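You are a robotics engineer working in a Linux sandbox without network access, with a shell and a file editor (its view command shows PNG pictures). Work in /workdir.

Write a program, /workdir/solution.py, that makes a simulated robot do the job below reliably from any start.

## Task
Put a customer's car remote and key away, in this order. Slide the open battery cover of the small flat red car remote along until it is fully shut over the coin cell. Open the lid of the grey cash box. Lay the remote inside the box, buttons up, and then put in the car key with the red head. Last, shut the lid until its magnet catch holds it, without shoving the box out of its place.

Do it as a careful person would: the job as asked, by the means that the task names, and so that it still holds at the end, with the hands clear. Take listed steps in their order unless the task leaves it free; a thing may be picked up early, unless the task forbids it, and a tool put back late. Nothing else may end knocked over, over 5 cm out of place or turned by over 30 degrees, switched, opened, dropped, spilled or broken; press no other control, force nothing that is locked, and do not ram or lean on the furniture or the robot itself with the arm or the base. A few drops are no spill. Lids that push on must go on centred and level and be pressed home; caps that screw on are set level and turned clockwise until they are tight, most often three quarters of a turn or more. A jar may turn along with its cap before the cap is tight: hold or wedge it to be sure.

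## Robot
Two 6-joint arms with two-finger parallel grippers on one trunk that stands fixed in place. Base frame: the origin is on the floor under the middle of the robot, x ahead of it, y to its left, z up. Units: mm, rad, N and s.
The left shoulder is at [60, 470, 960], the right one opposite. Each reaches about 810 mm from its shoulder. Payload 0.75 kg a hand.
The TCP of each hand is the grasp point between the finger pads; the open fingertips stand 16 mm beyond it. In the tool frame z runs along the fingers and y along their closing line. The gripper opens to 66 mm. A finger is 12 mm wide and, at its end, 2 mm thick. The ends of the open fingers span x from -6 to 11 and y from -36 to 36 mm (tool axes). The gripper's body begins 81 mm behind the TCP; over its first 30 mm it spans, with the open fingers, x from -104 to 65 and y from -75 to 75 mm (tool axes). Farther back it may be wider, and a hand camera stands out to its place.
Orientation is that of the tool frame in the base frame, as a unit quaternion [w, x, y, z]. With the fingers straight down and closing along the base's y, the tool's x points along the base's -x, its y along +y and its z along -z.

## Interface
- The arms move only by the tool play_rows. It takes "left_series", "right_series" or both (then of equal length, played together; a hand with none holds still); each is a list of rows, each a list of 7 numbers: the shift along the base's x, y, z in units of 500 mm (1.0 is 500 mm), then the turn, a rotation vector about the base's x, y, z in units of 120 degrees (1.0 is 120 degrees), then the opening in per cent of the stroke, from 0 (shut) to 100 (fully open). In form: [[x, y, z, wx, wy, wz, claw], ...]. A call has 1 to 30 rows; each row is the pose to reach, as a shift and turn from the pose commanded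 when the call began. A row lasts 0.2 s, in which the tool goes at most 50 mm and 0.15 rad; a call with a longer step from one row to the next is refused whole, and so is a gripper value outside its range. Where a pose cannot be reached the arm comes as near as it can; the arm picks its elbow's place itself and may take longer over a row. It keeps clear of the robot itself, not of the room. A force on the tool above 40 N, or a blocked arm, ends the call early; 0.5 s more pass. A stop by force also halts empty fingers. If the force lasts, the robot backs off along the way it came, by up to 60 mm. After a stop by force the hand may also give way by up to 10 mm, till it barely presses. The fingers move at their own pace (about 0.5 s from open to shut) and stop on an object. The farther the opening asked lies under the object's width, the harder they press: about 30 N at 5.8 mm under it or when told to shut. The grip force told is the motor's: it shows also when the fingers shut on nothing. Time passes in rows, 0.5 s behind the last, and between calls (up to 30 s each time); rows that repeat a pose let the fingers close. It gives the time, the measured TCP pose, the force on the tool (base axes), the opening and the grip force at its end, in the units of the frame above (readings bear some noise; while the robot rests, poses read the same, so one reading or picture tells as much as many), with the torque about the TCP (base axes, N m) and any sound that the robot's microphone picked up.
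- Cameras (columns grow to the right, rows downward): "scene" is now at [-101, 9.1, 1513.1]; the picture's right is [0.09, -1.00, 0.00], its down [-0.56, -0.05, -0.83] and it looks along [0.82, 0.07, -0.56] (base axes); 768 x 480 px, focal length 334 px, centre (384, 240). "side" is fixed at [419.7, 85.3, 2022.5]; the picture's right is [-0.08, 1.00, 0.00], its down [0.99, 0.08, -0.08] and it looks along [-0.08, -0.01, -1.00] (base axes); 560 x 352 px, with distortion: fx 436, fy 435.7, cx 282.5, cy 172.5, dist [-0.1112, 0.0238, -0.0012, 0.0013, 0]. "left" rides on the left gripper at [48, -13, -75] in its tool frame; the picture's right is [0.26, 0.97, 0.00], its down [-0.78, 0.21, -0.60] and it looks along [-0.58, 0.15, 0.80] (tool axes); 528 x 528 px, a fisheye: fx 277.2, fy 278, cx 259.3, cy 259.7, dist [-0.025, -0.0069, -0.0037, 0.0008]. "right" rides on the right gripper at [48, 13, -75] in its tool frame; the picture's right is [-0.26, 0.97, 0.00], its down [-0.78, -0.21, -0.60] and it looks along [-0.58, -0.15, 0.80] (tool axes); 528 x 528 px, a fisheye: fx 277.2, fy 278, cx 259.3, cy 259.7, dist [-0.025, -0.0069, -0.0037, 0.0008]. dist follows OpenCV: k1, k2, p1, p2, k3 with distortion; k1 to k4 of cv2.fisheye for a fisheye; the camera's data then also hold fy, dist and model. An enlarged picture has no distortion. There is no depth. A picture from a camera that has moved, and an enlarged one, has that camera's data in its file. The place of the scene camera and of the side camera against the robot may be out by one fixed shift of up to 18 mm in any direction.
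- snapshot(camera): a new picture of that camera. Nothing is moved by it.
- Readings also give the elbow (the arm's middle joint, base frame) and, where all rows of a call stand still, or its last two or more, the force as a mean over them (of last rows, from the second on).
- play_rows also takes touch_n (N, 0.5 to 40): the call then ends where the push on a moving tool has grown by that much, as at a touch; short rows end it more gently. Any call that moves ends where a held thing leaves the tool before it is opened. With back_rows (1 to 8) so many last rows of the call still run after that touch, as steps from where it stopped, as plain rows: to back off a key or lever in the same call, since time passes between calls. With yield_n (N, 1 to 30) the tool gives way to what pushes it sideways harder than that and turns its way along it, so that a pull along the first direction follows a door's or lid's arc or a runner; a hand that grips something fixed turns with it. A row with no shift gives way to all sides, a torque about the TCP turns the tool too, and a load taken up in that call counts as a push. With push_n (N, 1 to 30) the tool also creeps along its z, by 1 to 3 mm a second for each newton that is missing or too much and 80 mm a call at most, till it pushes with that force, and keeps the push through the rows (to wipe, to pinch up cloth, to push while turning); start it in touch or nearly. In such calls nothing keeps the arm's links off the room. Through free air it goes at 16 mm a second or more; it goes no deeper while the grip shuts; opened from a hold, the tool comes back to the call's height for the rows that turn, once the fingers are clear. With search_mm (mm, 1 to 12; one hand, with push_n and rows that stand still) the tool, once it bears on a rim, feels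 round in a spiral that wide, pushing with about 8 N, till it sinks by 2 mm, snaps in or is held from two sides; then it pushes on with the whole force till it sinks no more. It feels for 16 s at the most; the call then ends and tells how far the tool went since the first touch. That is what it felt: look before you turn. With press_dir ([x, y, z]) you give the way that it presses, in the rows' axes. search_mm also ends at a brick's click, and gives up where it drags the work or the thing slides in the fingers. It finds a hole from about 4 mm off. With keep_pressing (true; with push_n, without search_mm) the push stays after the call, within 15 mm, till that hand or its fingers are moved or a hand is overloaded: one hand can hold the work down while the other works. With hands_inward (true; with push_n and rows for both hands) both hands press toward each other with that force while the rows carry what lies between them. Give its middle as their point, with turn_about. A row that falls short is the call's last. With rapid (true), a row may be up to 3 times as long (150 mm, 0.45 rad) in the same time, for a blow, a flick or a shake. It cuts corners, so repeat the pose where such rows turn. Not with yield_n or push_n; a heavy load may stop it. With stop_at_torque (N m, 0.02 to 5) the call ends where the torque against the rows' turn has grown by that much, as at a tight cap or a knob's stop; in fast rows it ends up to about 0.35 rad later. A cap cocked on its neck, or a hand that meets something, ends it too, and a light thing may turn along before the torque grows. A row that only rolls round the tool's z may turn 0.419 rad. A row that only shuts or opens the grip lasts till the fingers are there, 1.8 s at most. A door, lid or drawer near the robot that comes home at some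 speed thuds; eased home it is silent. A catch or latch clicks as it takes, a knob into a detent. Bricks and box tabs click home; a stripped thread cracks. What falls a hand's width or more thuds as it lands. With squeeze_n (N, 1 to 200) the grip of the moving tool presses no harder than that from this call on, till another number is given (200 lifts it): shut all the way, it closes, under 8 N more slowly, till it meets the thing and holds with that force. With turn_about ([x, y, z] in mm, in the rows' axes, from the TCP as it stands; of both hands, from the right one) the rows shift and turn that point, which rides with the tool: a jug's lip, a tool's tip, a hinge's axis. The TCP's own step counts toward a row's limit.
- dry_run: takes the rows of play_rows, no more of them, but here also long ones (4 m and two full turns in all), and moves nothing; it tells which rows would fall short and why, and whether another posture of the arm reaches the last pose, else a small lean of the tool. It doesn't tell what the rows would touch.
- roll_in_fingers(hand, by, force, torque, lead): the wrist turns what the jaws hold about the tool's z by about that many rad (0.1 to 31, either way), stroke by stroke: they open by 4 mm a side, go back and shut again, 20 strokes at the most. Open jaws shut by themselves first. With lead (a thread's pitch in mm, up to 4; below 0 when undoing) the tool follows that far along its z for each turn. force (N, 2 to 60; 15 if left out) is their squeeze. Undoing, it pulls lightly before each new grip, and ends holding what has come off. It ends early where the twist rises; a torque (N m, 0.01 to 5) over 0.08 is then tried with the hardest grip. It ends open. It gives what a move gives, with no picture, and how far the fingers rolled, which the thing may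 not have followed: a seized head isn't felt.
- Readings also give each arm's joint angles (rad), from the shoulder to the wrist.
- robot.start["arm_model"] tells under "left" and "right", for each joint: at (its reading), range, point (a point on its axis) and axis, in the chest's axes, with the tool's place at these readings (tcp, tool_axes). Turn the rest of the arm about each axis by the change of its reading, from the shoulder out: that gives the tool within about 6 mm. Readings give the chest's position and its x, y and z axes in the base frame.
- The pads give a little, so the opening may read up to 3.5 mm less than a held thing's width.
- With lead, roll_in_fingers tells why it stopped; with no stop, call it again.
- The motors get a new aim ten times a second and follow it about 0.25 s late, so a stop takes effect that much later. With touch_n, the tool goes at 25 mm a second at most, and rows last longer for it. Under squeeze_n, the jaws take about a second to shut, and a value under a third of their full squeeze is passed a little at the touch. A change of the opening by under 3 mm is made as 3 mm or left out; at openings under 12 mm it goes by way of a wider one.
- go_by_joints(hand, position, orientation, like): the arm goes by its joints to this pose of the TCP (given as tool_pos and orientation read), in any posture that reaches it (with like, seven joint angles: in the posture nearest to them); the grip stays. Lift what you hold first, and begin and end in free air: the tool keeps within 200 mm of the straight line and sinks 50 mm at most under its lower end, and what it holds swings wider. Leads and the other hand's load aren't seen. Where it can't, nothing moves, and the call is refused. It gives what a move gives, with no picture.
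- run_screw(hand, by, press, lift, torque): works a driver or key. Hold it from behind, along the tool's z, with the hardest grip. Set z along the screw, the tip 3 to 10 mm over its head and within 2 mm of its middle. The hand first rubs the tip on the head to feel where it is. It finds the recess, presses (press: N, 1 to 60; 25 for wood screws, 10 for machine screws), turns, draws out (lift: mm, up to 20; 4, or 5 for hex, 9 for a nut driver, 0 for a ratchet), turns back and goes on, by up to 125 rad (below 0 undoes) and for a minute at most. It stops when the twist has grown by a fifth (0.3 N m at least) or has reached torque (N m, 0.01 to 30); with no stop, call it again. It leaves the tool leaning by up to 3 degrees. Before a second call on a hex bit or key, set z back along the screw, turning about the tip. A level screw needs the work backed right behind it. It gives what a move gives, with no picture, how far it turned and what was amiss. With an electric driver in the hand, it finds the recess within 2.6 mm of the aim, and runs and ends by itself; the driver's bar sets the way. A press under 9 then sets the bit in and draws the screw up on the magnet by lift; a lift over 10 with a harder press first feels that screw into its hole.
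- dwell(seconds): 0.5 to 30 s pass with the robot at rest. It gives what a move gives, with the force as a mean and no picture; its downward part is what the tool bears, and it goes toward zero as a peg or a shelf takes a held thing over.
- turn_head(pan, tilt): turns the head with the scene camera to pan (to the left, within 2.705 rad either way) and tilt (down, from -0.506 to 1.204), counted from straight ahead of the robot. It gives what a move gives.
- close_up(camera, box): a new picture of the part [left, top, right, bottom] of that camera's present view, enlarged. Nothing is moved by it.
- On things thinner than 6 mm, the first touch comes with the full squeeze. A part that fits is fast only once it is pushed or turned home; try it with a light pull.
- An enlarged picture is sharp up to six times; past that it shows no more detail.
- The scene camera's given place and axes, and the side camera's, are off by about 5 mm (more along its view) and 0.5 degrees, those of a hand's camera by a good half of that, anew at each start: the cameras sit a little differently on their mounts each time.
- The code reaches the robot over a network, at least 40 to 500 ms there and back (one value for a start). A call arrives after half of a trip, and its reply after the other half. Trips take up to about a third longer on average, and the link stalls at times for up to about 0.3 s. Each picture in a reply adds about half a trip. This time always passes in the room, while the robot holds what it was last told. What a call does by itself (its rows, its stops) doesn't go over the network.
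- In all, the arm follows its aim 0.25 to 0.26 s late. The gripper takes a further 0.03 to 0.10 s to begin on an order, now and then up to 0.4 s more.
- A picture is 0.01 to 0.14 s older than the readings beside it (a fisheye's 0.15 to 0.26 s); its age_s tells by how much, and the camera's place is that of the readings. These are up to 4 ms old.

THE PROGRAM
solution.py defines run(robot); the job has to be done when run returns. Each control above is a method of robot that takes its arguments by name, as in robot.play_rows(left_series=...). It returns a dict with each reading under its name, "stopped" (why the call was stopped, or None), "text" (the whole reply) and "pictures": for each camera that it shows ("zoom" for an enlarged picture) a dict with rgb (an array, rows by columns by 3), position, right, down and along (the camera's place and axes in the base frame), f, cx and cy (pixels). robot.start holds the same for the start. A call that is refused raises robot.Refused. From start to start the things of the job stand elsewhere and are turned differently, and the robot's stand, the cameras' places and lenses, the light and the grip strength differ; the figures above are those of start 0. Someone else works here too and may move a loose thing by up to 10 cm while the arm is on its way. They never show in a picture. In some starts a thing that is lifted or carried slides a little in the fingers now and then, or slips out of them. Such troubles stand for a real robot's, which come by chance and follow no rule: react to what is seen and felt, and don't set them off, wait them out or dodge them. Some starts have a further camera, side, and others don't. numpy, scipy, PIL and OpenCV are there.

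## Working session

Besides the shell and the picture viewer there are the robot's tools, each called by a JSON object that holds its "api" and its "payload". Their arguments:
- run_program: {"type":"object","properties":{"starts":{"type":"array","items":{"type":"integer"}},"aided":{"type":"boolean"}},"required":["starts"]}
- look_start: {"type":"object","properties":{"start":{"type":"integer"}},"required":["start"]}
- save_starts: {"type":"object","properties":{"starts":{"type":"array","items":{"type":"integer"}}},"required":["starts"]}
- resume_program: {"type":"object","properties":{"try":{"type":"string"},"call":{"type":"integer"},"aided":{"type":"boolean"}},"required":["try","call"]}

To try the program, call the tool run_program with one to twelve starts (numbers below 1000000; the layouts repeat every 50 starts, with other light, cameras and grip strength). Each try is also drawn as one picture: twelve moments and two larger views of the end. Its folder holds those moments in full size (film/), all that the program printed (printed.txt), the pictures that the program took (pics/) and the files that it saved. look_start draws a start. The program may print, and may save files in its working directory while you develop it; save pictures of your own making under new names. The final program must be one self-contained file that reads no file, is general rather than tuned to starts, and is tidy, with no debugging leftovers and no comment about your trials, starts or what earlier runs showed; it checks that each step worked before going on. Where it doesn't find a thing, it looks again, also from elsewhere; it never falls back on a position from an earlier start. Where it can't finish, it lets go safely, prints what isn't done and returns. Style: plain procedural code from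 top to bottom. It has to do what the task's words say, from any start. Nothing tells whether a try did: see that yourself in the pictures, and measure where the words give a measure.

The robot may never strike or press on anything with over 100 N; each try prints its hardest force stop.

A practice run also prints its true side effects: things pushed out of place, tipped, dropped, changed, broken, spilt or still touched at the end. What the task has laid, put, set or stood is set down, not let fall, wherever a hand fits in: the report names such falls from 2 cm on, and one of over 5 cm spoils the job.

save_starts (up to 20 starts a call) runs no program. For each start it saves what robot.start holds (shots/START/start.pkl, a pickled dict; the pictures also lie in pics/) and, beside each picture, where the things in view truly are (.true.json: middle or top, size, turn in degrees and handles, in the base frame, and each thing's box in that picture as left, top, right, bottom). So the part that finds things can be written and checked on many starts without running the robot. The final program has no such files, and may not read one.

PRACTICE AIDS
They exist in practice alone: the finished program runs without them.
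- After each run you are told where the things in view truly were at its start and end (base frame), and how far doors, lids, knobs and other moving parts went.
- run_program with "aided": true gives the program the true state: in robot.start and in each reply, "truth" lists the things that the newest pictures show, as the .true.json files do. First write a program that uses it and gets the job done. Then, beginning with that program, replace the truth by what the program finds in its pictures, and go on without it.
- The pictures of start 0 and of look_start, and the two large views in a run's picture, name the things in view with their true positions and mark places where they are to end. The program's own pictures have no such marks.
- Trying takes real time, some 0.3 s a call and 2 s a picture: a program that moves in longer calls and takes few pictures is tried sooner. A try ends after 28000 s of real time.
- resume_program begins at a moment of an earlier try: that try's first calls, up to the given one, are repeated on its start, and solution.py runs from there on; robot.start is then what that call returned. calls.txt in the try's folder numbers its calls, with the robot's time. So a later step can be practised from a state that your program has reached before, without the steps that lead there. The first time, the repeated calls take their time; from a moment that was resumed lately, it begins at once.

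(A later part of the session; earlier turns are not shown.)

View /workdir/v/m.png

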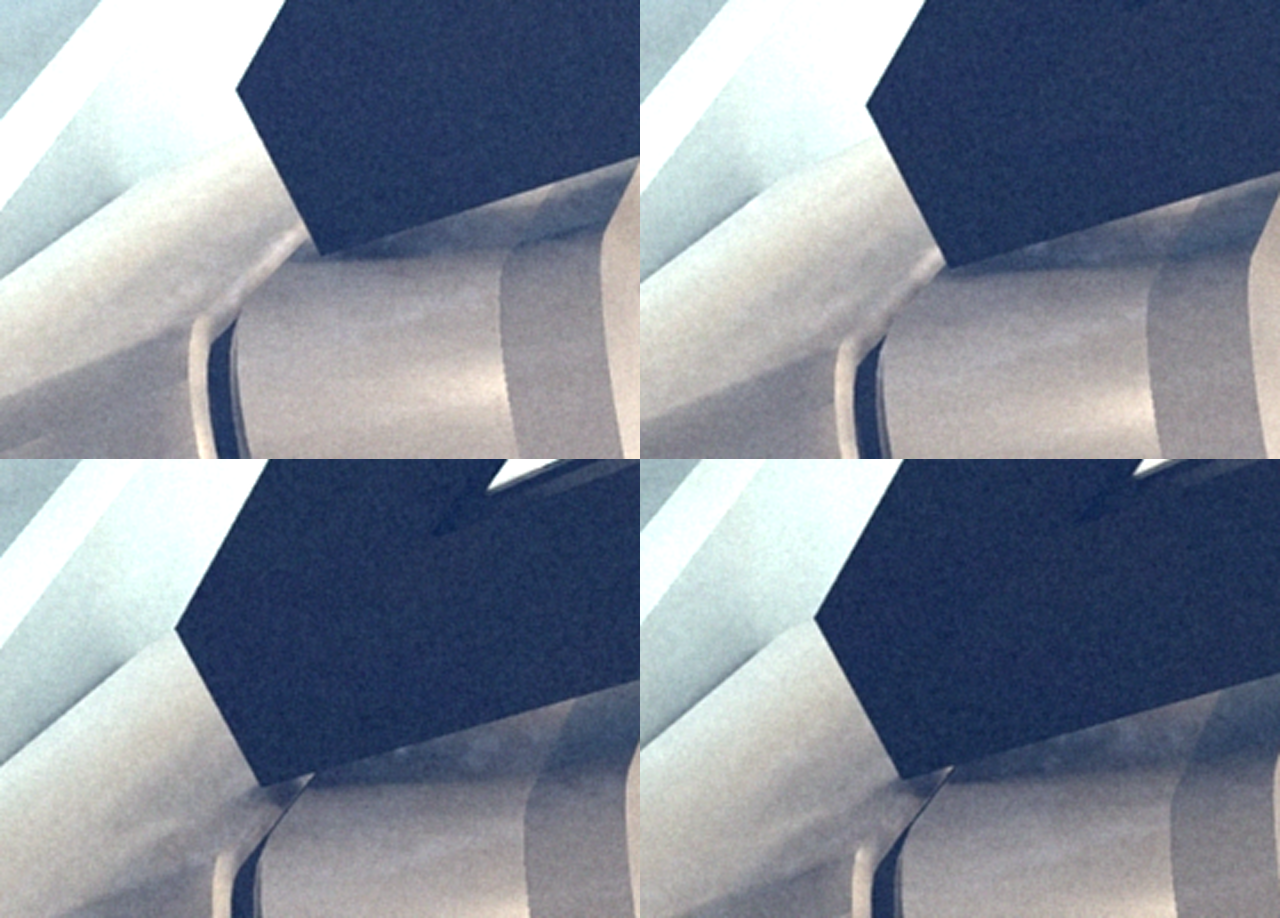

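```bash
cd /workdir; ls; wc -l src/*.py; cat src/a_head.py src/b_arm.py
```

```text
__pycache__
dev
mk.sh
mkdev.sh
pics
runs
shots
solution.py
src
start0
tab.py
v
  124 src/a_head.py
  274 src/b_arm.py
  316 src/c_see.py
  106 src/d_find.py
  204 src/e_1move.py
   48 src/e_2cover.py
  197 src/e_3lid.py
   35 src/e_4stow.py
   57 src/e_5job.py
 1361 total
"""Shut the remote's battery cover, lay remote and key in the cash box, shut the box.

Units are mm, rad and N. The pose of a hand is that of the point midway between its
fingertips. The pose of a thing is the middle of its underside and its axes.
"""
import itertools
import re
from types import SimpleNamespace

import cv2
import numpy as np
from scipy.ndimage import gaussian_filter, gaussian_filter1d, map_coordinates
from scipy.optimize import least_squares
from scipy.spatial.transform import Rotation

EX, EY, UP = np.eye(3)
DEG = np.pi / 180
NO_FORCE, NO_LOAD = np.zeros(3), np.zeros((0, 4))
HANDS = ("left", "right")
OTHER = {"left": "right", "right": "left"}

# The arms. Joint angles are: swing, upper arm from upright, elbow, forearm roll, wrist, tool roll.
SHOULDER = {"left": np.array([60.0, 470, 960]), "right": np.array([60.0, -470, 960])}
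UPPER_ARM, FOREARM, WRIST_TO_TCP = 305.9, 300.0, 200.0
JOINT_LOW = np.array([-2.9, -1.2, 0.3, -2.9, 0.25, -2.97])
JOINT_HIGH = np.array([2.9, 1.39, 2.75, 2.9, 2.12, 2.97])
STIFFNESS = np.array([150.0, 150, 270, 40, 40, 20]) * 1000
HOME = np.array([0.0, -0.14, 1.39, 0.0, 1.89, 0.0])
STROKE = 66.0

# A finger and the rest of the hand as balls (x, y, z, radius) in tool axes, from the fingertip.
FINGER_BALLS = np.array([
    (3.5, 1, -1.5, 1.5), (-3.5, 1, -1.5, 1.5), (4, 4, -15, 4.5), (-6, 4, -15, 4.5), (4, 8, -30, 8), (-8, 8, -30, 8),
    (10, 11, -50, 11), (-11, 11, -50, 11), (16, 13, -70, 12), (-16, 13, -70, 12), (11, 13, -88, 12), (-11, 13, -88, 12)])
HAND_BALLS = np.array(
    [(x, y, -109, 14) for x in (-12, 10) for y in (-62, -37, -12, 12, 37, 62)]
    + [(x, y, z, r) for x, z, r in ((54, -100, 13), (33, -104, 7), (-82, -150, 15), (-103, -139, 15)) for y in (-12, 12)]
    + [(-52, 0, -148, 16), (-3, 0, -145, 32), (-3, 0, -185, 32), (0, 0, -216, 35)], float)
FOREARM_BALLS = np.array([(50, 40), (100, 40), (150, 28), (200, 28), (250, 30), (300, 40)], float)

# The bench and the things. The box's y points to its hinge, the remote's to its coin cell,
# the key's x along its blade from the middle of its head.
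BENCH, BENCH_FRONT = 880.0, 275.0
BOX_X, BOX_Y, RIM, LID_TOP, FLOOR = 125.0, 84.0, 53.5, 80.0, 4.0
HINGE = np.array([0.0, 86.5, 54.0])
LID_STOP = 105 * DEG
BOX_WEIGHT = 15.0
TAB_X, TAB_Z = 35.0, 56.0
HEIGHT = {"remote": 13.0, "key": 7.0}
WIDTH = {"remote": 40.0, "key": 26.0}
BLOCK = {"remote": ((0, -5, 9), (20, 45, 9)), "key": ((20, 0, 3.5), (39, 13, 3.5))}

# How the lid is worked: the press on the rim, the angle at which the hands take over from each other,
# and how far the fingers reach in past its side edge.
HOLD_FORCE, AJAR, CAGE_DEPTH = 16.0, 14 * DEG, 28.0

# The height at which things are carried, and what a detour has to save in the costs of the plans.
CARRY, DETOUR = 78.0, 6.0

S = SimpleNamespace()


class Stuck(Exception):
    """A step that can't be finished."""


# ---------------------------------------------------------------- geometry

def vec(*values):
    return np.array(values, float)


def norm(v):
    return np.linalg.norm(v, axis=-1)


def unit(v):
    return v / (norm(v)[..., None] + 1e-12)


def turn(rotvec):
    return Rotation.from_rotvec(rotvec).as_matrix()


def rotvec_of(axes):
    return Rotation.from_matrix(axes).as_rotvec()


def about(axis, angle):
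    """Rotation matrices about the x, y or z axis (0, 1 or 2), for any shape of angle."""
    i, j = (axis + 1) % 3, (axis + 2) % 3
    m = np.zeros(np.shape(angle) + (3, 3))
    m[..., axis, axis] = 1
    m[..., i, i] = m[..., j, j] = np.cos(angle)
    m[..., j, i] = np.sin(angle)
    m[..., i, j] = -np.sin(angle)
    return m


def apply(axes, v):
    return (axes @ np.asarray(v, float)[..., None])[..., 0]


def tool_axes(along, closing):
    """Tool axes with the fingers along one direction, closing as near as can be along another."""
    z = unit(along)
    y = unit(closing - z * np.sum(z * closing, -1, keepdims=True))
    return np.stack(np.broadcast_arrays(np.cross(y, z), y, z), -1)


def yaw_of(axes):
    return np.arctan2(axes[1, 0] - axes[0, 1], axes[0, 0] + axes[1, 1])


def on_lid(points, angle):
    """Where points of the shut lid lie in the box's frame with the lid opened by angle."""
    return HINGE + apply(about(0, -np.asarray(angle)), np.asarray(points, float) - HINGE)


def combinations(*choices):
    """One array for each of the choices, which together run through all combinations."""
    return np.array(list(itertools.product(*choices)), float).T


# ---------------------------------------------------------------- moving the arms

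def joints_for(hand, tip, axes):
    """Joint angles for fingertip poses; where one is out of reach the elbow comes out straight."""
    wrist = tip - apply(axes, S.tip[hand] + WRIST_TO_TCP * UP) - SHOULDER[hand]
    swing = np.arctan2(wrist[..., 1], wrist[..., 0])
    lean = np.arctan2(norm(wrist[..., :2]), wrist[..., 2])
    d = np.clip(norm(wrist), 10, UPPER_ARM + FOREARM - 0.05)
    upper = lean - np.arccos((UPPER_ARM ** 2 + d * d - FOREARM ** 2) / (2 * UPPER_ARM * d))
    lower = lean + np.arccos((FOREARM ** 2 + d * d - UPPER_ARM ** 2) / (2 * FOREARM * d))
    m = about(1, -lower) @ about(2, -swing) @ axes
    return np.stack([swing, upper, lower - upper, np.arctan2(m[..., 1, 2], m[..., 0, 2]),
                     np.arccos(np.clip(m[..., 2, 2], -1, 1)), np.arctan2(m[..., 2, 1], -m[..., 2, 0])], -1)


def links(hand, q):
    """Elbow, wrist and tool axes at these joint angles."""
    base = about(2, q[..., 0])
    lower = base @ about(1, q[..., 1] + q[..., 2])
    elbow = SHOULDER[hand] + UPPER_ARM * (base @ about(1, q[..., 1]))[..., 2]
    return elbow, elbow + FOREARM * lower[..., 2], lower @ about(2, q[..., 3]) @ about(1, q[..., 4]) @ about(2, q[..., 5])


def pose_at(hand, q):
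    _, wrist, axes = links(hand, q)
    return wrist + apply(axes, S.tip[hand] + WRIST_TO_TCP * UP), axes


def read_pose(hand):
    w, x, y, z = S.reply[hand + "_orientation"]
    axes = Rotation.from_quat([x, y, z, w]).as_matrix()
    return vec(*S.reply[hand + "_tool_pos"]) + axes @ S.tip[hand], axes


def read_tip(hand):
    return read_pose(hand)[0]


def read_joints(hand):
    return joints_for(hand, *read_pose(hand))


def read_width(hand):
    return S.reply[hand + "_width"]


def between(start, goals, step, turn_step):
    """Poses (tip, axes, opening) through the goals, no farther apart than the steps."""
    poses = []
    for goal in goals:
        (p, axes, width), (p2, axes2, width2) = start, goal
        w = rotvec_of(axes2 @ axes.T)
        n = int(max(norm(p2 - p) / step, norm(w) / turn_step)) + 1
        poses += [(p + (p2 - p) * k, turn(w * k) @ axes, width + (width2 - width) * k) for k in np.arange(1, n + 1) / n]
        start = goal
    return poses


def play(hand, joints, widths, hold):
    """Commands these joint angles and openings, one a row. False if the robot stopped early."""
    tips, axes = pose_at(hand, joints)
    poses = between(S.command[hand], zip(tips - axes @ S.tip[hand], axes, widths), 48, 0.145)
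    poses += poses[-1:] * hold
    while poses:
        p0, axes0, _ = begun = S.command[hand]
        count = 1
        while count < min(30, len(poses)) and norm(rotvec_of(poses[count][1] @ axes0.T)) < 2:
            count += 1
        part, poses = poses[:count], poses[count:]
        rows = [np.r_[(p - p0) / 500, rotvec_of(a @ axes0.T) / (120 * DEG), np.clip(100 * w / STROKE, 0, 100)].tolist()
                for p, a, w in part]
        S.reply = S.robot.play_rows(**{hand + "_series": rows})
        S.heard += " " + str(S.reply.get("heard"))
        S.command[hand] = part[-1]
        short = re.search(r"out of reach.*?row (\d+).*?short by ([\d.]+) mm", S.reply["text"])
        if S.reply["stopped"] and "commanded pose" in S.reply["stopped"]:
            tip, axes = read_pose(hand)
            S.command[hand] = (tip - axes @ S.tip[hand], axes, part[-1][2])
            S.force[hand] = NO_FORCE
            return False
        if short:
            last, (p, axes, width) = ([begun] + part)[int(short[1]) - 1:int(short[1]) + 1]
            S.command[hand] = (p - float(short[2]) * unit(p - last[0]), axes, width)
            return False
    return True


def give(hand, q, force):
    """How far the soft joints must be commanded past q for the fingertips to push with force."""
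    moved = pose_at(hand, q[..., None, :] + 1e-4 * np.eye(6))[0] - pose_at(hand, q)[0][..., None, :]
    return apply(moved / 1e-4, force) / STIFFNESS


def learn_lag(hand, before, command, direction, moving):
    """Updates each joint's sag and friction from where it came to rest (a Kalman step)."""
    lag, spread = S.lag[hand]
    now = read_joints(hand)
    travelled = np.abs(now - before)
    for j in range(6):
        spread[j] += np.diag([(0.01 * travelled[[1, 2, 4, j]].sum()) ** 2 + 1e-7, 1e-7])
        if moving[j] and direction[j] * (now[j] - before[j]) > 0.006:
            h = vec(1, -direction[j])
            gain = spread[j] @ h / (h @ spread[j] @ h + 2e-6)
            lag[j] += gain * np.clip(now[j] - command[j] - h @ lag[j], -0.015, 0.015)
            spread[j] -= np.outer(gain, h @ spread[j])


def follow(hand, joints, widths, force=None, hold=1):
    """Runs through joint angles, commanding past them for sag, friction and the force wanted.

    Without a force the move is taken to be through free air, and the lag is learnt from it.
    """
    lag = S.lag[hand][0]
    before = read_joints(hand)
    joints = np.unwrap(np.vstack([before, joints]), axis=0)[1:]
    change = joints - np.vstack([before, before, before, joints])[:len(joints)]
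    direction = np.sign(change) * (np.abs(change) > 0.001)
    wanted = NO_FORCE if force is None else force
    share = np.minimum(np.arange(1, len(joints) + 1) / min(len(joints), 4), 1)[:, None]
    forces = S.force[hand] + (wanted - S.force[hand]) * share
    command = joints - lag[:, 0] + direction * lag[:, 1] + give(hand, joints, forces)
    command = np.clip(command, JOINT_LOW - (0, 0, 0.18, 0.1, 0.2, 0.06), JOINT_HIGH + (0, 0.02, 0.05, 0.1, 0.06, 0.06))
    S.force[hand] = wanted
    done = play(hand, command, widths, hold)
    if done and force is None:
        learn_lag(hand, before, command[-1], direction[-1], np.abs(change[-1]) > 0.006)
    return done


def in_frame(hand):
    """The pose of a hand in the frame of the thing that it works on."""
    (place, frame), (tip, axes) = S.frame[hand], read_pose(hand)
    return (tip - place) @ frame, frame.T @ S.tilt[hand].T @ axes


def move(hand, goals, step, force=None, hold=1):
    """Moves the fingertips in straight lines through goals (tip, axes, opening), step mm a row.

    Goals and force are given in the frame of the thing that the hand works on.
    """
    place, frame = S.frame[hand]
    start = (*read_pose(hand), S.command[hand][2])
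    goals = [(place + frame @ tip, S.tilt[hand] @ frame @ axes, width) for tip, axes, width in goals]
    tips, axes, widths = map(np.array, zip(*between(start, goals, step, 0.09)))
    return follow(hand, joints_for(hand, tips, axes), widths, None if force is None else frame @ force, hold)


def stay(hand, width, rows, force=NO_FORCE):
    """Keeps the fingertips where they are, with the joints relaxed, while opening and force change."""
    widths = np.linspace(S.command[hand][2], width, rows + 1)[1:]
    return follow(hand, np.tile(read_joints(hand), (rows, 1)), widths, S.frame[hand][1] @ force, 2)


def shift(hand, by, step):
    """Moves the fingertips by a vector from where they are, out of whatever they touch."""
    tip, axes = in_frame(hand)
    return move(hand, [(tip + by, axes, S.command[hand][2])], step, NO_FORCE)


# ---------------------------------------------------------------- keeping clear

def arm_balls(hand, q, width):
    """Middles and radii of the balls that make up an arm, and how far each lies behind the fingertips."""
    elbow, wrist, axes = links(hand, q)
    balls = np.vstack([FINGER_BALLS, FINGER_BALLS * [1, -1, 1, 1], HAND_BALLS, S.load[hand]])
    side = np.r_[np.repeat([0.5, -0.5], len(FINGER_BALLS)), np.zeros(len(balls) - 2 * len(FINGER_BALLS))]
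    local = balls[:, :3] + np.asarray(width)[..., None, None] * side[:, None] * EY + S.tip[hand] + WRIST_TO_TCP * UP
    middles = wrist[..., None, :] + local @ np.swapaxes(axes, -1, -2)
    forearm = wrist[..., None, :] + FOREARM_BALLS[:, :1] * unit(elbow - wrist)[..., None, :]
    return (np.concatenate([middles, forearm], -2), np.r_[balls[:, 3], FOREARM_BALLS[:, 1]],
            np.r_[np.abs(balls[:, 2]), np.full(len(FOREARM_BALLS), 216.0)])


def blocks(lid=None, without=()):
    """What stands on the bench as blocks (middle, axes, half size), with the lid at this angle."""
    lid = S.lid if lid is None else lid
    found = [(vec(1000, 0, BENCH), np.eye(3), vec(290, 2000, 110))]
    for name, (place, axes) in S.things.items():
        if name in without:
            continue
        if name != "box":
            found.append((place + axes @ BLOCK[name][0], axes, vec(*BLOCK[name][1])))
            continue
        for side in (1, -1):
            found.append((place + axes @ vec(side * (BOX_X - 4), 0, RIM / 2), axes, vec(4, BOX_Y, RIM / 2)))
            found.append((place + axes @ vec(0, side * (BOX_Y - 4), RIM / 2), axes, vec(BOX_X, 4, RIM / 2)))
        for middle, half in (((0, 0, 67), (BOX_X, BOX_Y, 13)), ((0, 0, 85), (54, 4, 5)), ((0, -87, 60), (TAB_X, 4, 4))):
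            found.append((place + axes @ on_lid(middle, lid), axes @ about(0, -lid), vec(*half)))
    return found


def gap_to(points, obstacles):
    gap = np.full(points.shape[:-1], np.inf)
    for middle, axes, half in obstacles:
        beyond = np.abs((points - middle) @ axes) - half
        gap = np.minimum(gap, norm(np.maximum(beyond, 0)) + np.minimum(beyond.max(-1), 0))
    return gap


def clearance(hand, q, width, obstacles, other=None, touching=0.0):
    """The least gap round the arm, as a share of the gap that each of its parts should keep.

    The last touching mm of the fingers are left out; other is the other arm's joint angles.
    """
    middles, radii, behind = arm_balls(hand, q, width)
    gap = gap_to(middles, obstacles) - radii
    if other is not None:
        theirs, their_radii, _ = arm_balls(OTHER[hand], other, STROKE / 2)
        apart = np.sum(middles ** 2, -1)[..., None] - 2 * middles @ theirs.T + np.sum(theirs ** 2, -1)
        gap = np.minimum(gap, (np.sqrt(np.maximum(apart, 0)) - their_radii).min(-1) - radii - 12)
    above = middles[..., 2] - radii - BENCH - np.where(behind > 80, 6, -3)
    return (np.minimum(gap, above) / (3 + 0.09 * behind))[..., behind > touching].min(-1)


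def strain(q):
    """A cost for joint angles near their limits and for a stretched arm, very high past the limits."""
    inside = np.minimum(q - JOINT_LOW, JOINT_HIGH - q)
    cost = np.sum(np.maximum(0.3 - inside, 0) ** 2, -1) * 12 + np.maximum(1.1 - q[..., 2], 0) ** 2 * 8
    return cost + 100 * np.sum((inside < 0) * (1 - inside), -1)


def crowding(clear):
    """A cost for a small clearance, very high where the arm may well touch."""
    return np.maximum(1.6 - clear, 0) ** 2 * 2 + 100 * (clear < 0.3)


def joints_at(hand, name, tips, axes):
    """Joint angles for poses given in a thing's frame."""
    place, frame = S.things[name]
    return joints_for(hand, place + tips @ frame.T, frame @ axes)


def path_cost(hand, q, width, obstacles, other=None, touching=0.0):
    """Cost of runs of joint angles; the last but one axis runs along each."""
    cost = strain(q).max(-1) + 100 * (np.abs(np.diff(q, axis=-2)).max((-1, -2)) > 1.2)
    worth = cost < cost.min() + 30
    width = np.broadcast_to(width, q.shape[:-1])
    cost[worth] += crowding(clearance(hand, q[worth], width[worth], obstacles, other, touching).min(-1))
    cost[~worth] += 100
    return cost


def varied(cost):
    """Costs with some chance added after a failed attempt, so that the next goes another way."""
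    return cost + S.chance.random(np.shape(cost)) * min(S.attempt, 2)


def travel(hand, goal, width):
    """Takes a hand through free air to these joint angles, bulging its way as far as is needed to keep clear."""
    start = read_joints(hand)
    swing, rise, draw, abrupt = combinations((0, -0.3, 0.3), (0, 0.1, 0.2, 0.35, 0.55, 0.8), (0, 0.3, 0.7), (2.5, 6))
    bulge = np.column_stack([swing, -rise - draw / 2, draw, 0 * draw, 0 * draw, 0 * draw])
    t = np.linspace(0, 1, 25)
    progress = np.clip(0.5 + (t - 0.5) * (1 + abrupt[:, None] / 20), 0, 1)
    ways = start + progress[..., None] * (goal - start) + np.minimum(abrupt[:, None] * np.minimum(t, 1 - t), 1)[..., None] * bulge[:, None]
    clear = clearance(hand, ways, width, blocks(), read_joints(OTHER[hand]))
    crowded = np.maximum(np.minimum(3, np.minimum(clear[:, :1] + 12 * t, clear[:, -1:] + 12 * (1 - t))) - clear, 0) ** 2
    inside = np.all((ways[..., :3] > JOINT_LOW[:3]) & (ways[..., :3] < JOINT_HIGH[:3]) | (bulge[:, None, :3] == 0), (1, 2))
    way = ways[np.argmin(crowded.max(1) + 2 * rise + np.abs(swing) + draw + 100 * ~inside)]
    rows = np.r_[0, np.cumsum(np.max(np.abs(np.diff(way, axis=0)) / vec(0.07, 0.07, 0.09, 0.13, 0.13, 0.14), 1) + 1e-6)]
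    at = np.linspace(0, rows[-1], int(rows[-1] * (1.6 if len(S.load[hand]) else 1)) + 3)[1:]
    joints = np.column_stack([np.interp(at, rows, q) for q in way.T])
    return follow(hand, joints, np.linspace(S.command[hand][2], width, len(joints)), hold=2)


def go_home(hand):
    if np.abs(read_joints(hand) - HOME).max() > 0.1:
        travel(hand, HOME, STROKE)


def approach(hand, name, tip, axes, width):
    """Travels to a pose in a thing's frame, and makes that the thing which the hand works on."""
    S.frame[hand], S.tilt[hand] = S.things[name], np.eye(3)
    return travel(hand, joints_at(hand, name, tip, axes), width)
```

```bash
cd /workdir; cat src/c_see.py src/d_find.py
```

```text
# ---------------------------------------------------------------- pictures

def project(picture, points):
    d = np.asarray(points, float) - picture["position"]
    x, y, z = d @ picture["right"], d @ picture["down"], d @ picture["along"]
    if picture.get("model") == "fisheye":
        r = np.hypot(x, y) + 1e-9
        angle = np.minimum(np.arctan2(r, z), 1.4)
        scale = angle * np.polyval([*picture["dist"][::-1], 1], angle ** 2) / r
    else:
        scale = 1 / np.maximum(z, 1)
    return np.stack([picture["cx"] + picture["f"] * x * scale,
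                     picture["cy"] + picture.get("fy", picture["f"]) * y * scale], -1)


def sample(picture, image, points, outside=0.0):
    """Values of an image, which is laid out like the picture, where these points show."""
    u = project(picture, points) - 0.5
    return map_coordinates(image, [u[..., 1], u[..., 0]], order=1, cval=outside)


def blot(picture, corners):
    """Marks the part of a picture that a convex body hides."""
    points = (corners[:, None] + np.linspace(0, 1, 4)[:, None, None, None] * (corners - corners[:, None])).reshape(-1, 3)
    points = points[(points - picture["position"]) @ picture["along"] > 5]
    if len(points):
        cv2.fillConvexPoly(picture["clear"], cv2.convexHull(project(picture, points).astype(np.int32)), 0)


def prepared(picture, camera):
    """Adds to a picture the colour measures that the searches use, and where the arms leave it clear."""
    picture = dict(picture, position=picture["position"] + (camera == "scene") * S.head_shift)
    r, g, b = gaussian_filter(picture["rgb"].astype(np.float32), (0.8, 0.8, 0)).transpose(2, 0, 1) + 8
    picture["red"] = r - (g + b) / 2
    picture["is_red"] = np.clip(((r - g - np.abs(g - b)) / r - 0.1) / 0.2, 0, 1)
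    picture["light"] = np.log((r + g + b) / 3)
    picture["warm"] = gaussian_filter(np.log(r / (0.7 * g + 0.3 * b)), 0.6)
    picture["clear"] = np.ones(r.shape, np.float32)
    if picture.get("model") == "fisheye":
        rows, columns = np.indices(r.shape)
        picture["clear"][(np.hypot(columns - picture["cx"], rows - picture["cy"]) > 280) | (rows > 460)] = 0
    for hand in HANDS:
        tip, axes = read_pose(hand)
        if hand == camera:
            for side, (x0, x1, y1, z1, x2, x3, y2, z2) in itertools.product((1, -1), (
                    (-6, 6, 3, 1, -18, 13, 19, -32), (-18, 13, 19, -32, -31, 31, 30, -70))):
                corners = vec(*itertools.product((x0, x1), (-1, y1), (z1,)), *itertools.product((x2, x3), (-1, y2), (z2,)))
                blot(picture, tip + ((corners + EY * read_width(hand) / 2) * [1, side, 1]) @ axes.T)
            continue
        middles, radii, _ = arm_balls(hand, read_joints(hand), read_width(hand))
        for middle, radius in zip(middles, radii + 16):
            if (middle - picture["position"]) @ picture["along"] > radius:
                size = 1.15 * radius * picture["f"] / norm(middle - picture["position"])
                cv2.circle(picture["clear"], tuple(int(v) for v in project(picture, middle)), int(size), 0, -1)
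    return picture


def snapshot(camera):
    return prepared(S.robot.snapshot(camera=camera)["pictures"][camera], camera)


def enlarged(picture, camera, place, size):
    """A close-up of what lies within size mm of a place in the camera's present picture."""
    middle = project(picture, place)
    half = max(20, size * picture["f"] / norm(place - picture["position"]))
    limit = np.array(picture["rgb"].shape[1::-1])
    low = np.clip(middle - half, 0, limit - 40)
    box = [int(v) for v in (*low, *np.clip(middle + half, low + 40, limit))]
    return prepared(S.robot.close_up(camera=camera, box=box)["pictures"]["zoom"], camera)


def find_fingertips(hand):
    """Where the fingertips lie in tool axes, as the hand's own camera shows them."""
    picture = S.robot.start["pictures"][hand]
    tcp, axes = read_pose(hand)
    image = gaussian_filter(picture["rgb"].astype(np.float32).mean(2), 0.7)
    corners = vec((-13.76, 2.38, -25), (-5, 0, 0), (5, 0, 0), (5, 1.66, 0), (7.64, 9.37, -15)) + EY * read_width(hand) / 2
    points, tangents = np.concatenate([line(a, b, 1.2) for a, b in zip(corners, corners[1:])], 1)
    side = np.repeat([1, -1], len(points))[:, None]
    points, tangents = np.vstack([points, points * [1, -1, 1]]), np.vstack([tangents, tangents * [1, -1, 1]])

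    def shown(offset):
        return project(picture, tcp + (points + offset) @ axes.T)

    offset = vec(3, 0, 17.5)
    for reach in (30, 30, 20, 12, 6, 4, 3):
        u = shown(offset)
        normals = unit((shown(offset + 0.1 * tangents) - u)[:, ::-1] * [1, -1]) * side
        steps = np.arange(-reach, reach + 1.0)
        at = u[:, None] + steps[:, None] * normals[:, None] - 0.5
        slope = np.gradient(map_coordinates(image, [at[..., 1], at[..., 0]], order=1), axis=1)
        index, strength = peaks(slope, 1.0)
        edges = u + (index - reach)[:, None] * normals
        offset = least_squares(lambda d: np.sum((shown(d) - edges) * normals, 1) * (strength > 6), offset,
                               loss="cauchy", f_scale=reach / 5).x
    return offset if norm(offset - vec(0, 0, 16)) < 12 else vec(0, 0, 16)


# ---------------------------------------------------------------- the shapes of the things

def ring(half_x, half_y, radius, z, x=0.0, y=0.0, n=5):
    """Points round a level rectangle with rounded corners."""
    a = np.linspace(0, np.pi / 2, n)
    quarter = np.column_stack([half_x - radius + radius * np.cos(a), half_y - radius + radius * np.sin(a), np.zeros(n)])
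    return np.vstack([quarter * [i, j, 1] for i in (1, -1) for j in (1, -1)]) + [x, y, z]


def line(a, b, step):
    n = max(2, int(norm(b - a) / step))
    return a + (b - a) * (np.arange(n)[:, None] + 0.5) / n, np.tile(unit(b - a), (n, 1))


def bodies(name, lid):
    """A thing as convex bodies, each with 1 if it has the thing's colour and -1 if it stands out from it."""
    if name == "key":
        return [(np.vstack([ring(18.5 - inset, 13 - inset, 7 - inset, z) for inset, z in ((2, 0), (0, 2), (0, 5), (2, 7))]), 1)]
    if name == "remote":
        case = np.vstack([ring(20, 40, 2, 1.6, n=2), ring(20, 40, 2, 11.4, n=2), ring(18, 38, 0, 0, n=2), ring(18, 38, 0, 13, n=2)])
        return [(case, 1)] + [(np.vstack([ring(r, r, r, z, x, -24, 9) for r, z in ((7.5, 13), (7.5, 17.2), (6.7, 18))]), -1)
                              for x in (9.5, -9.5)]
    tub, top = (np.vstack([ring(BOX_X - inset, BOX_Y - inset, 10, z) for inset, z in levels])
                for levels in (((7.5, 0), (0, 53)), ((0, 54), (2, 75), (8, 78.5), (20, LID_TOP))))
    return [(tub, 1), (on_lid(top, lid), 1)] if lid else [(np.vstack([tub, top]), 1)]


def flattened(eye, body, points):
    """Points on a picture plane that faces the body."""
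    w = unit(body.mean(0) - eye)
    u = unit(np.cross(w, vec(0.3, 0.9, 0.1)))
    d = points - eye
    return (1000 * np.column_stack([d @ u, d @ np.cross(w, u)]) / np.maximum(d @ w, 1)[:, None]).astype(np.float32)


def outline(eye, body, step):
    """Points on the outline of a convex body as seen from eye, with tangents and outward normals."""
    a = body[cv2.convexHull(flattened(eye, body, body), returnPoints=False)[:, 0]]
    sides = np.roll(a, -1, 0) - a
    lengths = norm(np.cross(sides, unit(body.mean(0) - eye))) + 1e-9
    ends = np.r_[0, np.cumsum(lengths)]
    along = np.arange(step / 2, ends[-1], step)
    k = np.searchsorted(ends, along) - 1
    points, tangents = a[k] + sides[k] * ((along - ends[k]) / lengths[k])[:, None], unit(sides[k])
    normals = unit(np.cross(tangents, points - eye))
    return points, tangents, normals * np.sign(np.sum(normals * (points - body.mean(0)), 1))[:, None]


def beside(eye, body, points, margin):
    """Which of the points show outside a convex body's outline."""
    hull = cv2.convexHull(flattened(eye, body, body))
    limit = -1000 * margin / norm(body.mean(0) - eye)
    return np.array([cv2.pointPolygonTest(hull, (float(x), float(y)), True) < limit for x, y in flattened(eye, body, points)])


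def edges_of(name, eye, lid):
    """Edges to be seen from eye: points, tangents, normals, the measure that shows them and how.

    With 1 the measure falls along the normal, with -1 it rises, and 0 is a dark line.
    """
    parts = bodies(name, lid)
    if name != "box":
        return [(*outline(eye, body, 1.5), "red", sign) for body, sign in parts]
    found = []
    for body, _ in parts:
        edge = np.array(outline(eye, body, 4))
        for other, _ in parts:
            if other is not body:
                edge = edge[:, beside(eye, other, edge[0], 3)]
        found.append((*edge, "warm", 1))
    if lid:
        return found
    for out, along, depth, half in ((EX, EY, BOX_X, 72), (-EX, EY, BOX_X, 72), (EY, EX, BOX_Y, 112), (-EY, EX, BOX_Y, 112)):
        for inset, z, kind in ((0.3, RIM, 0), (2, 75, -1)):
            middle = out * (depth - inset) + z * UP
            points, tangents = line(middle - half * along, middle + half * along, 3)
            view = unit(eye - points)
            seen = (view @ out > 0.3) & ((view[:, 2] > 0.15) if kind else (np.abs(points[:, 0]) > 40))
            found.append((points[seen], tangents[seen], unit(np.cross(view, np.cross(UP, view)))[seen], "light", kind))
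    return found


# ---------------------------------------------------------------- finding the things

def peaks(profiles, weight):
    """Place and height of the highest peak in each row."""
    j = np.argmax((profiles * weight)[:, 1:-1], 1) + 1
    a, b, c = (profiles[np.arange(len(j)), j + k] for k in (-1, 0, 1))
    return j + np.clip(0.5 * (a - c) / np.minimum(a - 2 * b + c, -1e-9), -1, 1), b


def match_edge(picture, place, axes, edge, reach):
    """Looks for an edge within reach mm of where it should show. Gives the points that were found,
    their pixels, their normals scaled to mm, and how many points were in view."""
    points, tangents, normals, measure, kind = edge
    world = points @ axes.T + place
    u = project(picture, world)
    across = unit((project(picture, world + 0.1 * tangents @ axes.T) - u)[:, ::-1] * [1, -1])
    scale = 10 * np.sum(across * (project(picture, world + 0.1 * normals @ axes.T) - u), 1)
    across, scale = across * np.sign(scale)[:, None], np.abs(scale) + 1e-6
    span = (np.clip(reach * scale, 1, 60) + 2)[:, None]
    steps = np.arange(-int(span.max()), int(span.max()) + 1.0)
    at = (u[:, None] + steps[:, None] * across[:, None] - 0.5).transpose(2, 0, 1)[::-1]
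    values = map_coordinates(picture[measure], at, order=1, mode="nearest")
    clear = map_coordinates(picture["clear"], at, order=0) > 0
    response = -kind * np.gradient(values, axis=1) if kind else gaussian_filter1d(values, 1.2, 1, order=2, mode="nearest")
    index, strength = peaks(response * clear, np.exp(-0.5 * (steps / span) ** 2) * (np.abs(steps) < span))
    seen = clear[:, len(steps) // 2]
    good = seen & (strength > 0.3 * np.percentile(strength[seen], 80) + 1e-6) if seen.any() else seen
    pixels = u + (index + steps[0])[:, None] * across
    return points[good], pixels[good], (across / np.minimum(scale, 3)[:, None])[good], seen.sum()


def fit(picture, name, place, axes, reaches, spread, pivot, lid=0.0):
    """Fits a thing's edges to a picture. Spread tells how far it may shift and turn about the pivot.

    Gives its pose and the share of its edges in view that were found in place.
    """
    def posed(change):
        rotation = turn(change[3:])
        return pivot + rotation @ (place - pivot) + change[:3], rotation @ axes

    def misses(change):
        p, a = posed(change)
        return np.sum((project(picture, points @ a.T + p) - pixels) * normals, 1)

    change = np.zeros(6)
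    for reach in reaches:
        p, a = posed(change)
        found = [match_edge(picture, p, a, edge, reach)
                 for edge in edges_of(name, (picture["position"] - p) @ a, lid) if len(edge[0])]
        points, pixels, normals = (np.vstack([part[i] for part in found]) for i in range(3))
        for _ in range(4):
            miss = misses(change)
            slope = np.column_stack([(misses(change + 1e-4 * d) - miss) / 1e-4 for d in np.eye(6)])
            weight = 1 / (reach ** 2 / 4 + 4 * miss ** 2)
            change -= np.linalg.solve(slope.T @ (slope * weight[:, None]) + np.diag(spread ** -2),
                                      slope.T @ (weight * miss) + change / spread ** 2)
    return (*posed(change), np.sum(np.abs(misses(change)) < 0.7 * reaches[-1]) / max(40, sum(part[3] for part in found)))


def search(picture, name, middle, half, lid=0.0, yaws=np.arange(0, 360, 10) * DEG):
    """The upright pose within half (x, y) of middle in which a thing's colour best fills its outline, and a score."""
    cell, level, border, size = (4.0, 45.0, 4, 65) if name == "box" else (1.5, HEIGHT[name], 4, 42)
    counts = (np.asarray(half) / cell).astype(int) + size
    grid = np.stack(np.meshgrid(np.arange(-counts[0], counts[0] + 1), np.arange(-counts[1], counts[1] + 1), [0]), -1)
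    points = middle + cell * grid[:, :, 0] + level * UP
    clear = sample(picture, picture["clear"], points)
    if name == "box":
        warm = sample(picture, picture["warm"], points)
        warm -= np.percentile(warm[clear > 0.5], 25) if np.any(clear > 0.5) else 0
        colour = np.clip(np.minimum(warm - 0.06, 0.55 - warm) / 0.1, 0, 1)
    else:
        colour = sample(picture, picture["is_red"], points)
        if name == "key" and "remote" in S.things:
            place, axes = S.things["remote"]
            colour[np.all(np.abs((points - place) @ axes)[..., :2] < (24, 44), -1)] = 0

    def share(mask):
        filled, seen = (cv2.matchTemplate(image.astype(np.float32), mask, cv2.TM_CCORR) for image in (colour * clear, clear))
        return (filled + 0.04 * mask.sum()) / (seen + 0.1 * mask.sum() + 1e-6)

    eye, best = picture["position"] - middle, (-np.inf, None, None)
    for yaw in yaws:
        masks = {sign: np.zeros((2 * size + 1, 2 * size + 1), np.float32) for sign in (1, -1)}
        for body, sign in bodies(name, lid):
            rays = body @ about(2, yaw).T - eye
            flat = eye[:2] + rays[:, :2] * (level - eye[2]) / np.minimum(rays[:, 2:], -20)
            cv2.fillConvexPoly(masks[sign], cv2.convexHull(np.round(flat / cell + size).astype(np.int32)), 1)
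        around = cv2.dilate(masks[1], np.ones((3, 3)), iterations=border) - masks[1]
        within = masks[1] if name == "box" else masks[1] - cv2.erode(masks[1], np.ones((3, 3)), iterations=border)
        score = share(within * (1 - masks[-1])) - share(around)
        if masks[-1].any():
            score = score * (1 - 0.25 * share(masks[-1]))
        row, column = np.unravel_index(np.argmax(score), score.shape)
        if score[row, column] > best[0]:
            best = (score[row, column], points[row + size, column + size] - level * UP, about(2, yaw))
    return best[1], best[2], best[0]


def shades(picture, place, axes, points):
    world = place + points @ axes.T
    return np.stack([sample(picture, picture["light"], world), 3 * sample(picture, picture["warm"], world)], -1)


def stands_out(picture, place, axes, points, reference):
    """How much these points of a thing differ in shade from the reference points."""
    if sample(picture, picture["clear"], place + np.vstack([points, reference]) @ axes.T).mean() < 0.9:
        return 0.0
    plain = np.median(shades(picture, place, axes, reference), 0)
    return np.mean(norm(shades(picture, place, axes, points) - plain)) - np.mean(norm(shades(picture, place, axes, reference) - plain))


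def frontness(picture, place, axes):
    """Above 0 if the shut box's -y wall bears the tab and the lock, below 0 if it bears the hinges."""
    eye = (picture["position"] - place) @ axes

    def feature(spans, plain, heights):
        best = 0.0
        for y, z in heights:
            points, reference = (vec(*[(side * x, y, z) for a, b in xs for x in range(a, b, 2) for side in (1, -1)])
                                 for xs in (spans, plain))
            if eye[1] < -BOX_Y - 0.15 * eye[2] or beside(eye, bodies("box", 0)[0][0], points, 0.5).all():
                best = max(best, stands_out(picture, place, axes, points, reference))
        return best

    wall = ((39, 47), (95, 109))
    tab = feature(((0, 30),), wall, ((-88, 57), (-90, 60), (-87, 63)))
    lock = feature(((0, 8),), ((18, 34),), ((-84, 28), (-84, 33), (-84, 38)))
    return max(tab, lock) - feature(((55, 85),), wall, ((-87, 52), (-88, 55), (-86, 57)))


def bladeness(picture, place, axes):
    """How plainly a blade runs from the key's head along its x."""
    blade, left, right = (line(vec(24, y, 3.5), vec(54, y, 3.5), 1)[0] for y in (0, 10, -10))
    return min(stands_out(picture, place, axes, blade, side) for side in (left, right))


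# ---------------------------------------------------------------- looking for the things

def the_right_way(picture, name, place, axes):
    """Of a pose and its half turn, the one with the box's tab or the key's blade on the proper side."""
    measure = frontness if name == "box" else bladeness
    return max((axes, axes @ about(2, np.pi)), key=lambda a: measure(picture, place, a))


def find(picture, camera, name):
    """Looks for a thing all over the bench and notes its pose. False if the picture doesn't show it."""
    known = name == "box" and name in S.things
    if known:
        yaws = yaw_of(S.things[name][1]) + np.arange(-30, 31, 5) * DEG
        place, axes, score, lid = max(((*search(picture, name, S.things[name][0], (110, 110), lid, yaws), lid)
                                       for lid in (0.0, LID_STOP)), key=lambda found: found[2])
    else:
        place, lid = search(picture, name, vec(490, 80, BENCH), (230, 500))[0], 0.0
        place, axes, score = search(picture, name, place, (30, 30))
    if score < 0.4:
        return False
    close = enlarged(picture, camera, place + (50 * UP if name == "box" else 0), 220 if name == "box" else 75)
    reaches = (12, 8, 6, 4, 3) if name == "box" else (4, 3, 2, 2)
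    place, axes, quality = fit(close, name, place, axes, reaches, vec(20, 20, 3, 0.01, 0.01, 0.2), place, lid)
    if quality < 0.45:
        return False
    if name != "remote" and not known:
        axes = the_right_way(close, name, place, axes)
    S.things[name] = (vec(*place[:2], BENCH), about(2, yaw_of(axes)))
    if name == "box":
        S.lid, S.box_place = lid, S.box_place if known else S.things[name][0]
    return True


def survey(names):
    """Finds things with the head's camera, or failing that with those of the hands from several places."""
    for hand in HANDS:
        go_home(hand)
    missing = list(names)
    for camera, spot in (("scene", None), ("left", None), ("right", None), ("left", (380, 200)), ("right", (380, -200))):
        if spot:
            travel(camera, joints_for(camera, vec(*spot, BENCH + 290), tool_axes(vec(0.3, 0, -1), EY)), STROKE)
        picture = snapshot(camera)
        if camera == "scene":
            S.view = picture
        missing = [name for name in missing if not find(picture, camera, name)]
        if spot:
            go_home(camera)
        if not missing:
            return
    raise Stuck("the " + " and the ".join(missing) + " can't be seen")


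def sight(hand, name, within=0, lid=0.0):
    """Corrects the frame that a hand works in by its own camera, and gives the picture.

    The thing is sought within so many mm, or else taken to be nearly in place. None if it isn't there.
    """
    picture, tip, tilt = snapshot(hand), read_tip(hand), S.tilt[hand]
    place, axes = S.frame[hand]
    starts, spread = [vec(0, 0, 0)], vec(12, 12, 7, 0.05, 0.05, 0.07) if within else vec(5, 5, 3, 0.025, 0.025, 0.04)
    if name != "box":
        reaches = (6, 4, 3, 2, 1, 1)
    elif within:
        reaches, starts = (14, 10, 7, 5, 3, 2, 2), starts + list(0.4 * within * about(2, np.arange(6) * np.pi / 3)[..., 0])
    else:
        reaches = (8, 6, 4, 2, 2)
    if within > 35 or within and name != "box":
        turns = np.arange(-20, 21, 5) if name == "box" else np.arange(0, 360, 10)
        place, axes, score = search(picture, name, place, (within, within), lid, yaw_of(axes) + turns * DEG)
        if score < 0.3:
            return None
    place, axes = tip + tilt @ (place - tip), tilt @ axes
    place, axes, quality = max((fit(picture, name, place + start, axes, reaches, spread, tip, lid) for start in starts),
                               key=lambda found: found[2] - 0.002 * norm(found[0] - place))
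    if quality < 0.4:
        return None
    if name == "key" and within:
        axes = the_right_way(picture, name, place, axes)
    S.tilt[hand] = tilt = turn(np.cross(UP, axes[:, 2]))
    S.frame[hand] = (tip + (place - tip) @ tilt, about(2, yaw_of(tilt.T @ axes)))
    return picture


def arrive(hand, name, tip, axes, width, lid=0.0):
    """Brings a hand to a pose near a thing and sights it. False if it is gone from where it was."""
    if not approach(hand, name, tip, axes, width) or sight(hand, name, 30 if name == "box" else 50, lid) is None:
        return False
    return abs(yaw_of(S.things[name][1].T @ S.frame[hand][1])) < 20 * DEG


def align_head_camera():
    """Each hand looks down at the box, which shows how far the head's camera is out against the arms."""
    survey(("box",))
    place, axes = S.things["box"]
    shifts = []
    for hand in HANDS:
        onward = unit((place - SHOULDER[hand]) * (1, 1, 0))
        back = max(50, norm((place - SHOULDER[hand])[:2]) - 530)
        pose = tool_axes(0.55 * onward - UP, np.cross(UP, onward))
        approach(hand, "box", (200 * UP - back * onward) @ axes, axes.T @ pose, STROKE)
        if sight(hand, "box", 50) is not None:
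            shifts.append((S.frame[hand][0] - place) * (1, 1, 0))
        go_home(hand)
    if shifts:
        S.head_shift = np.mean(shifts, 0)
        S.box_place = place + S.head_shift
```

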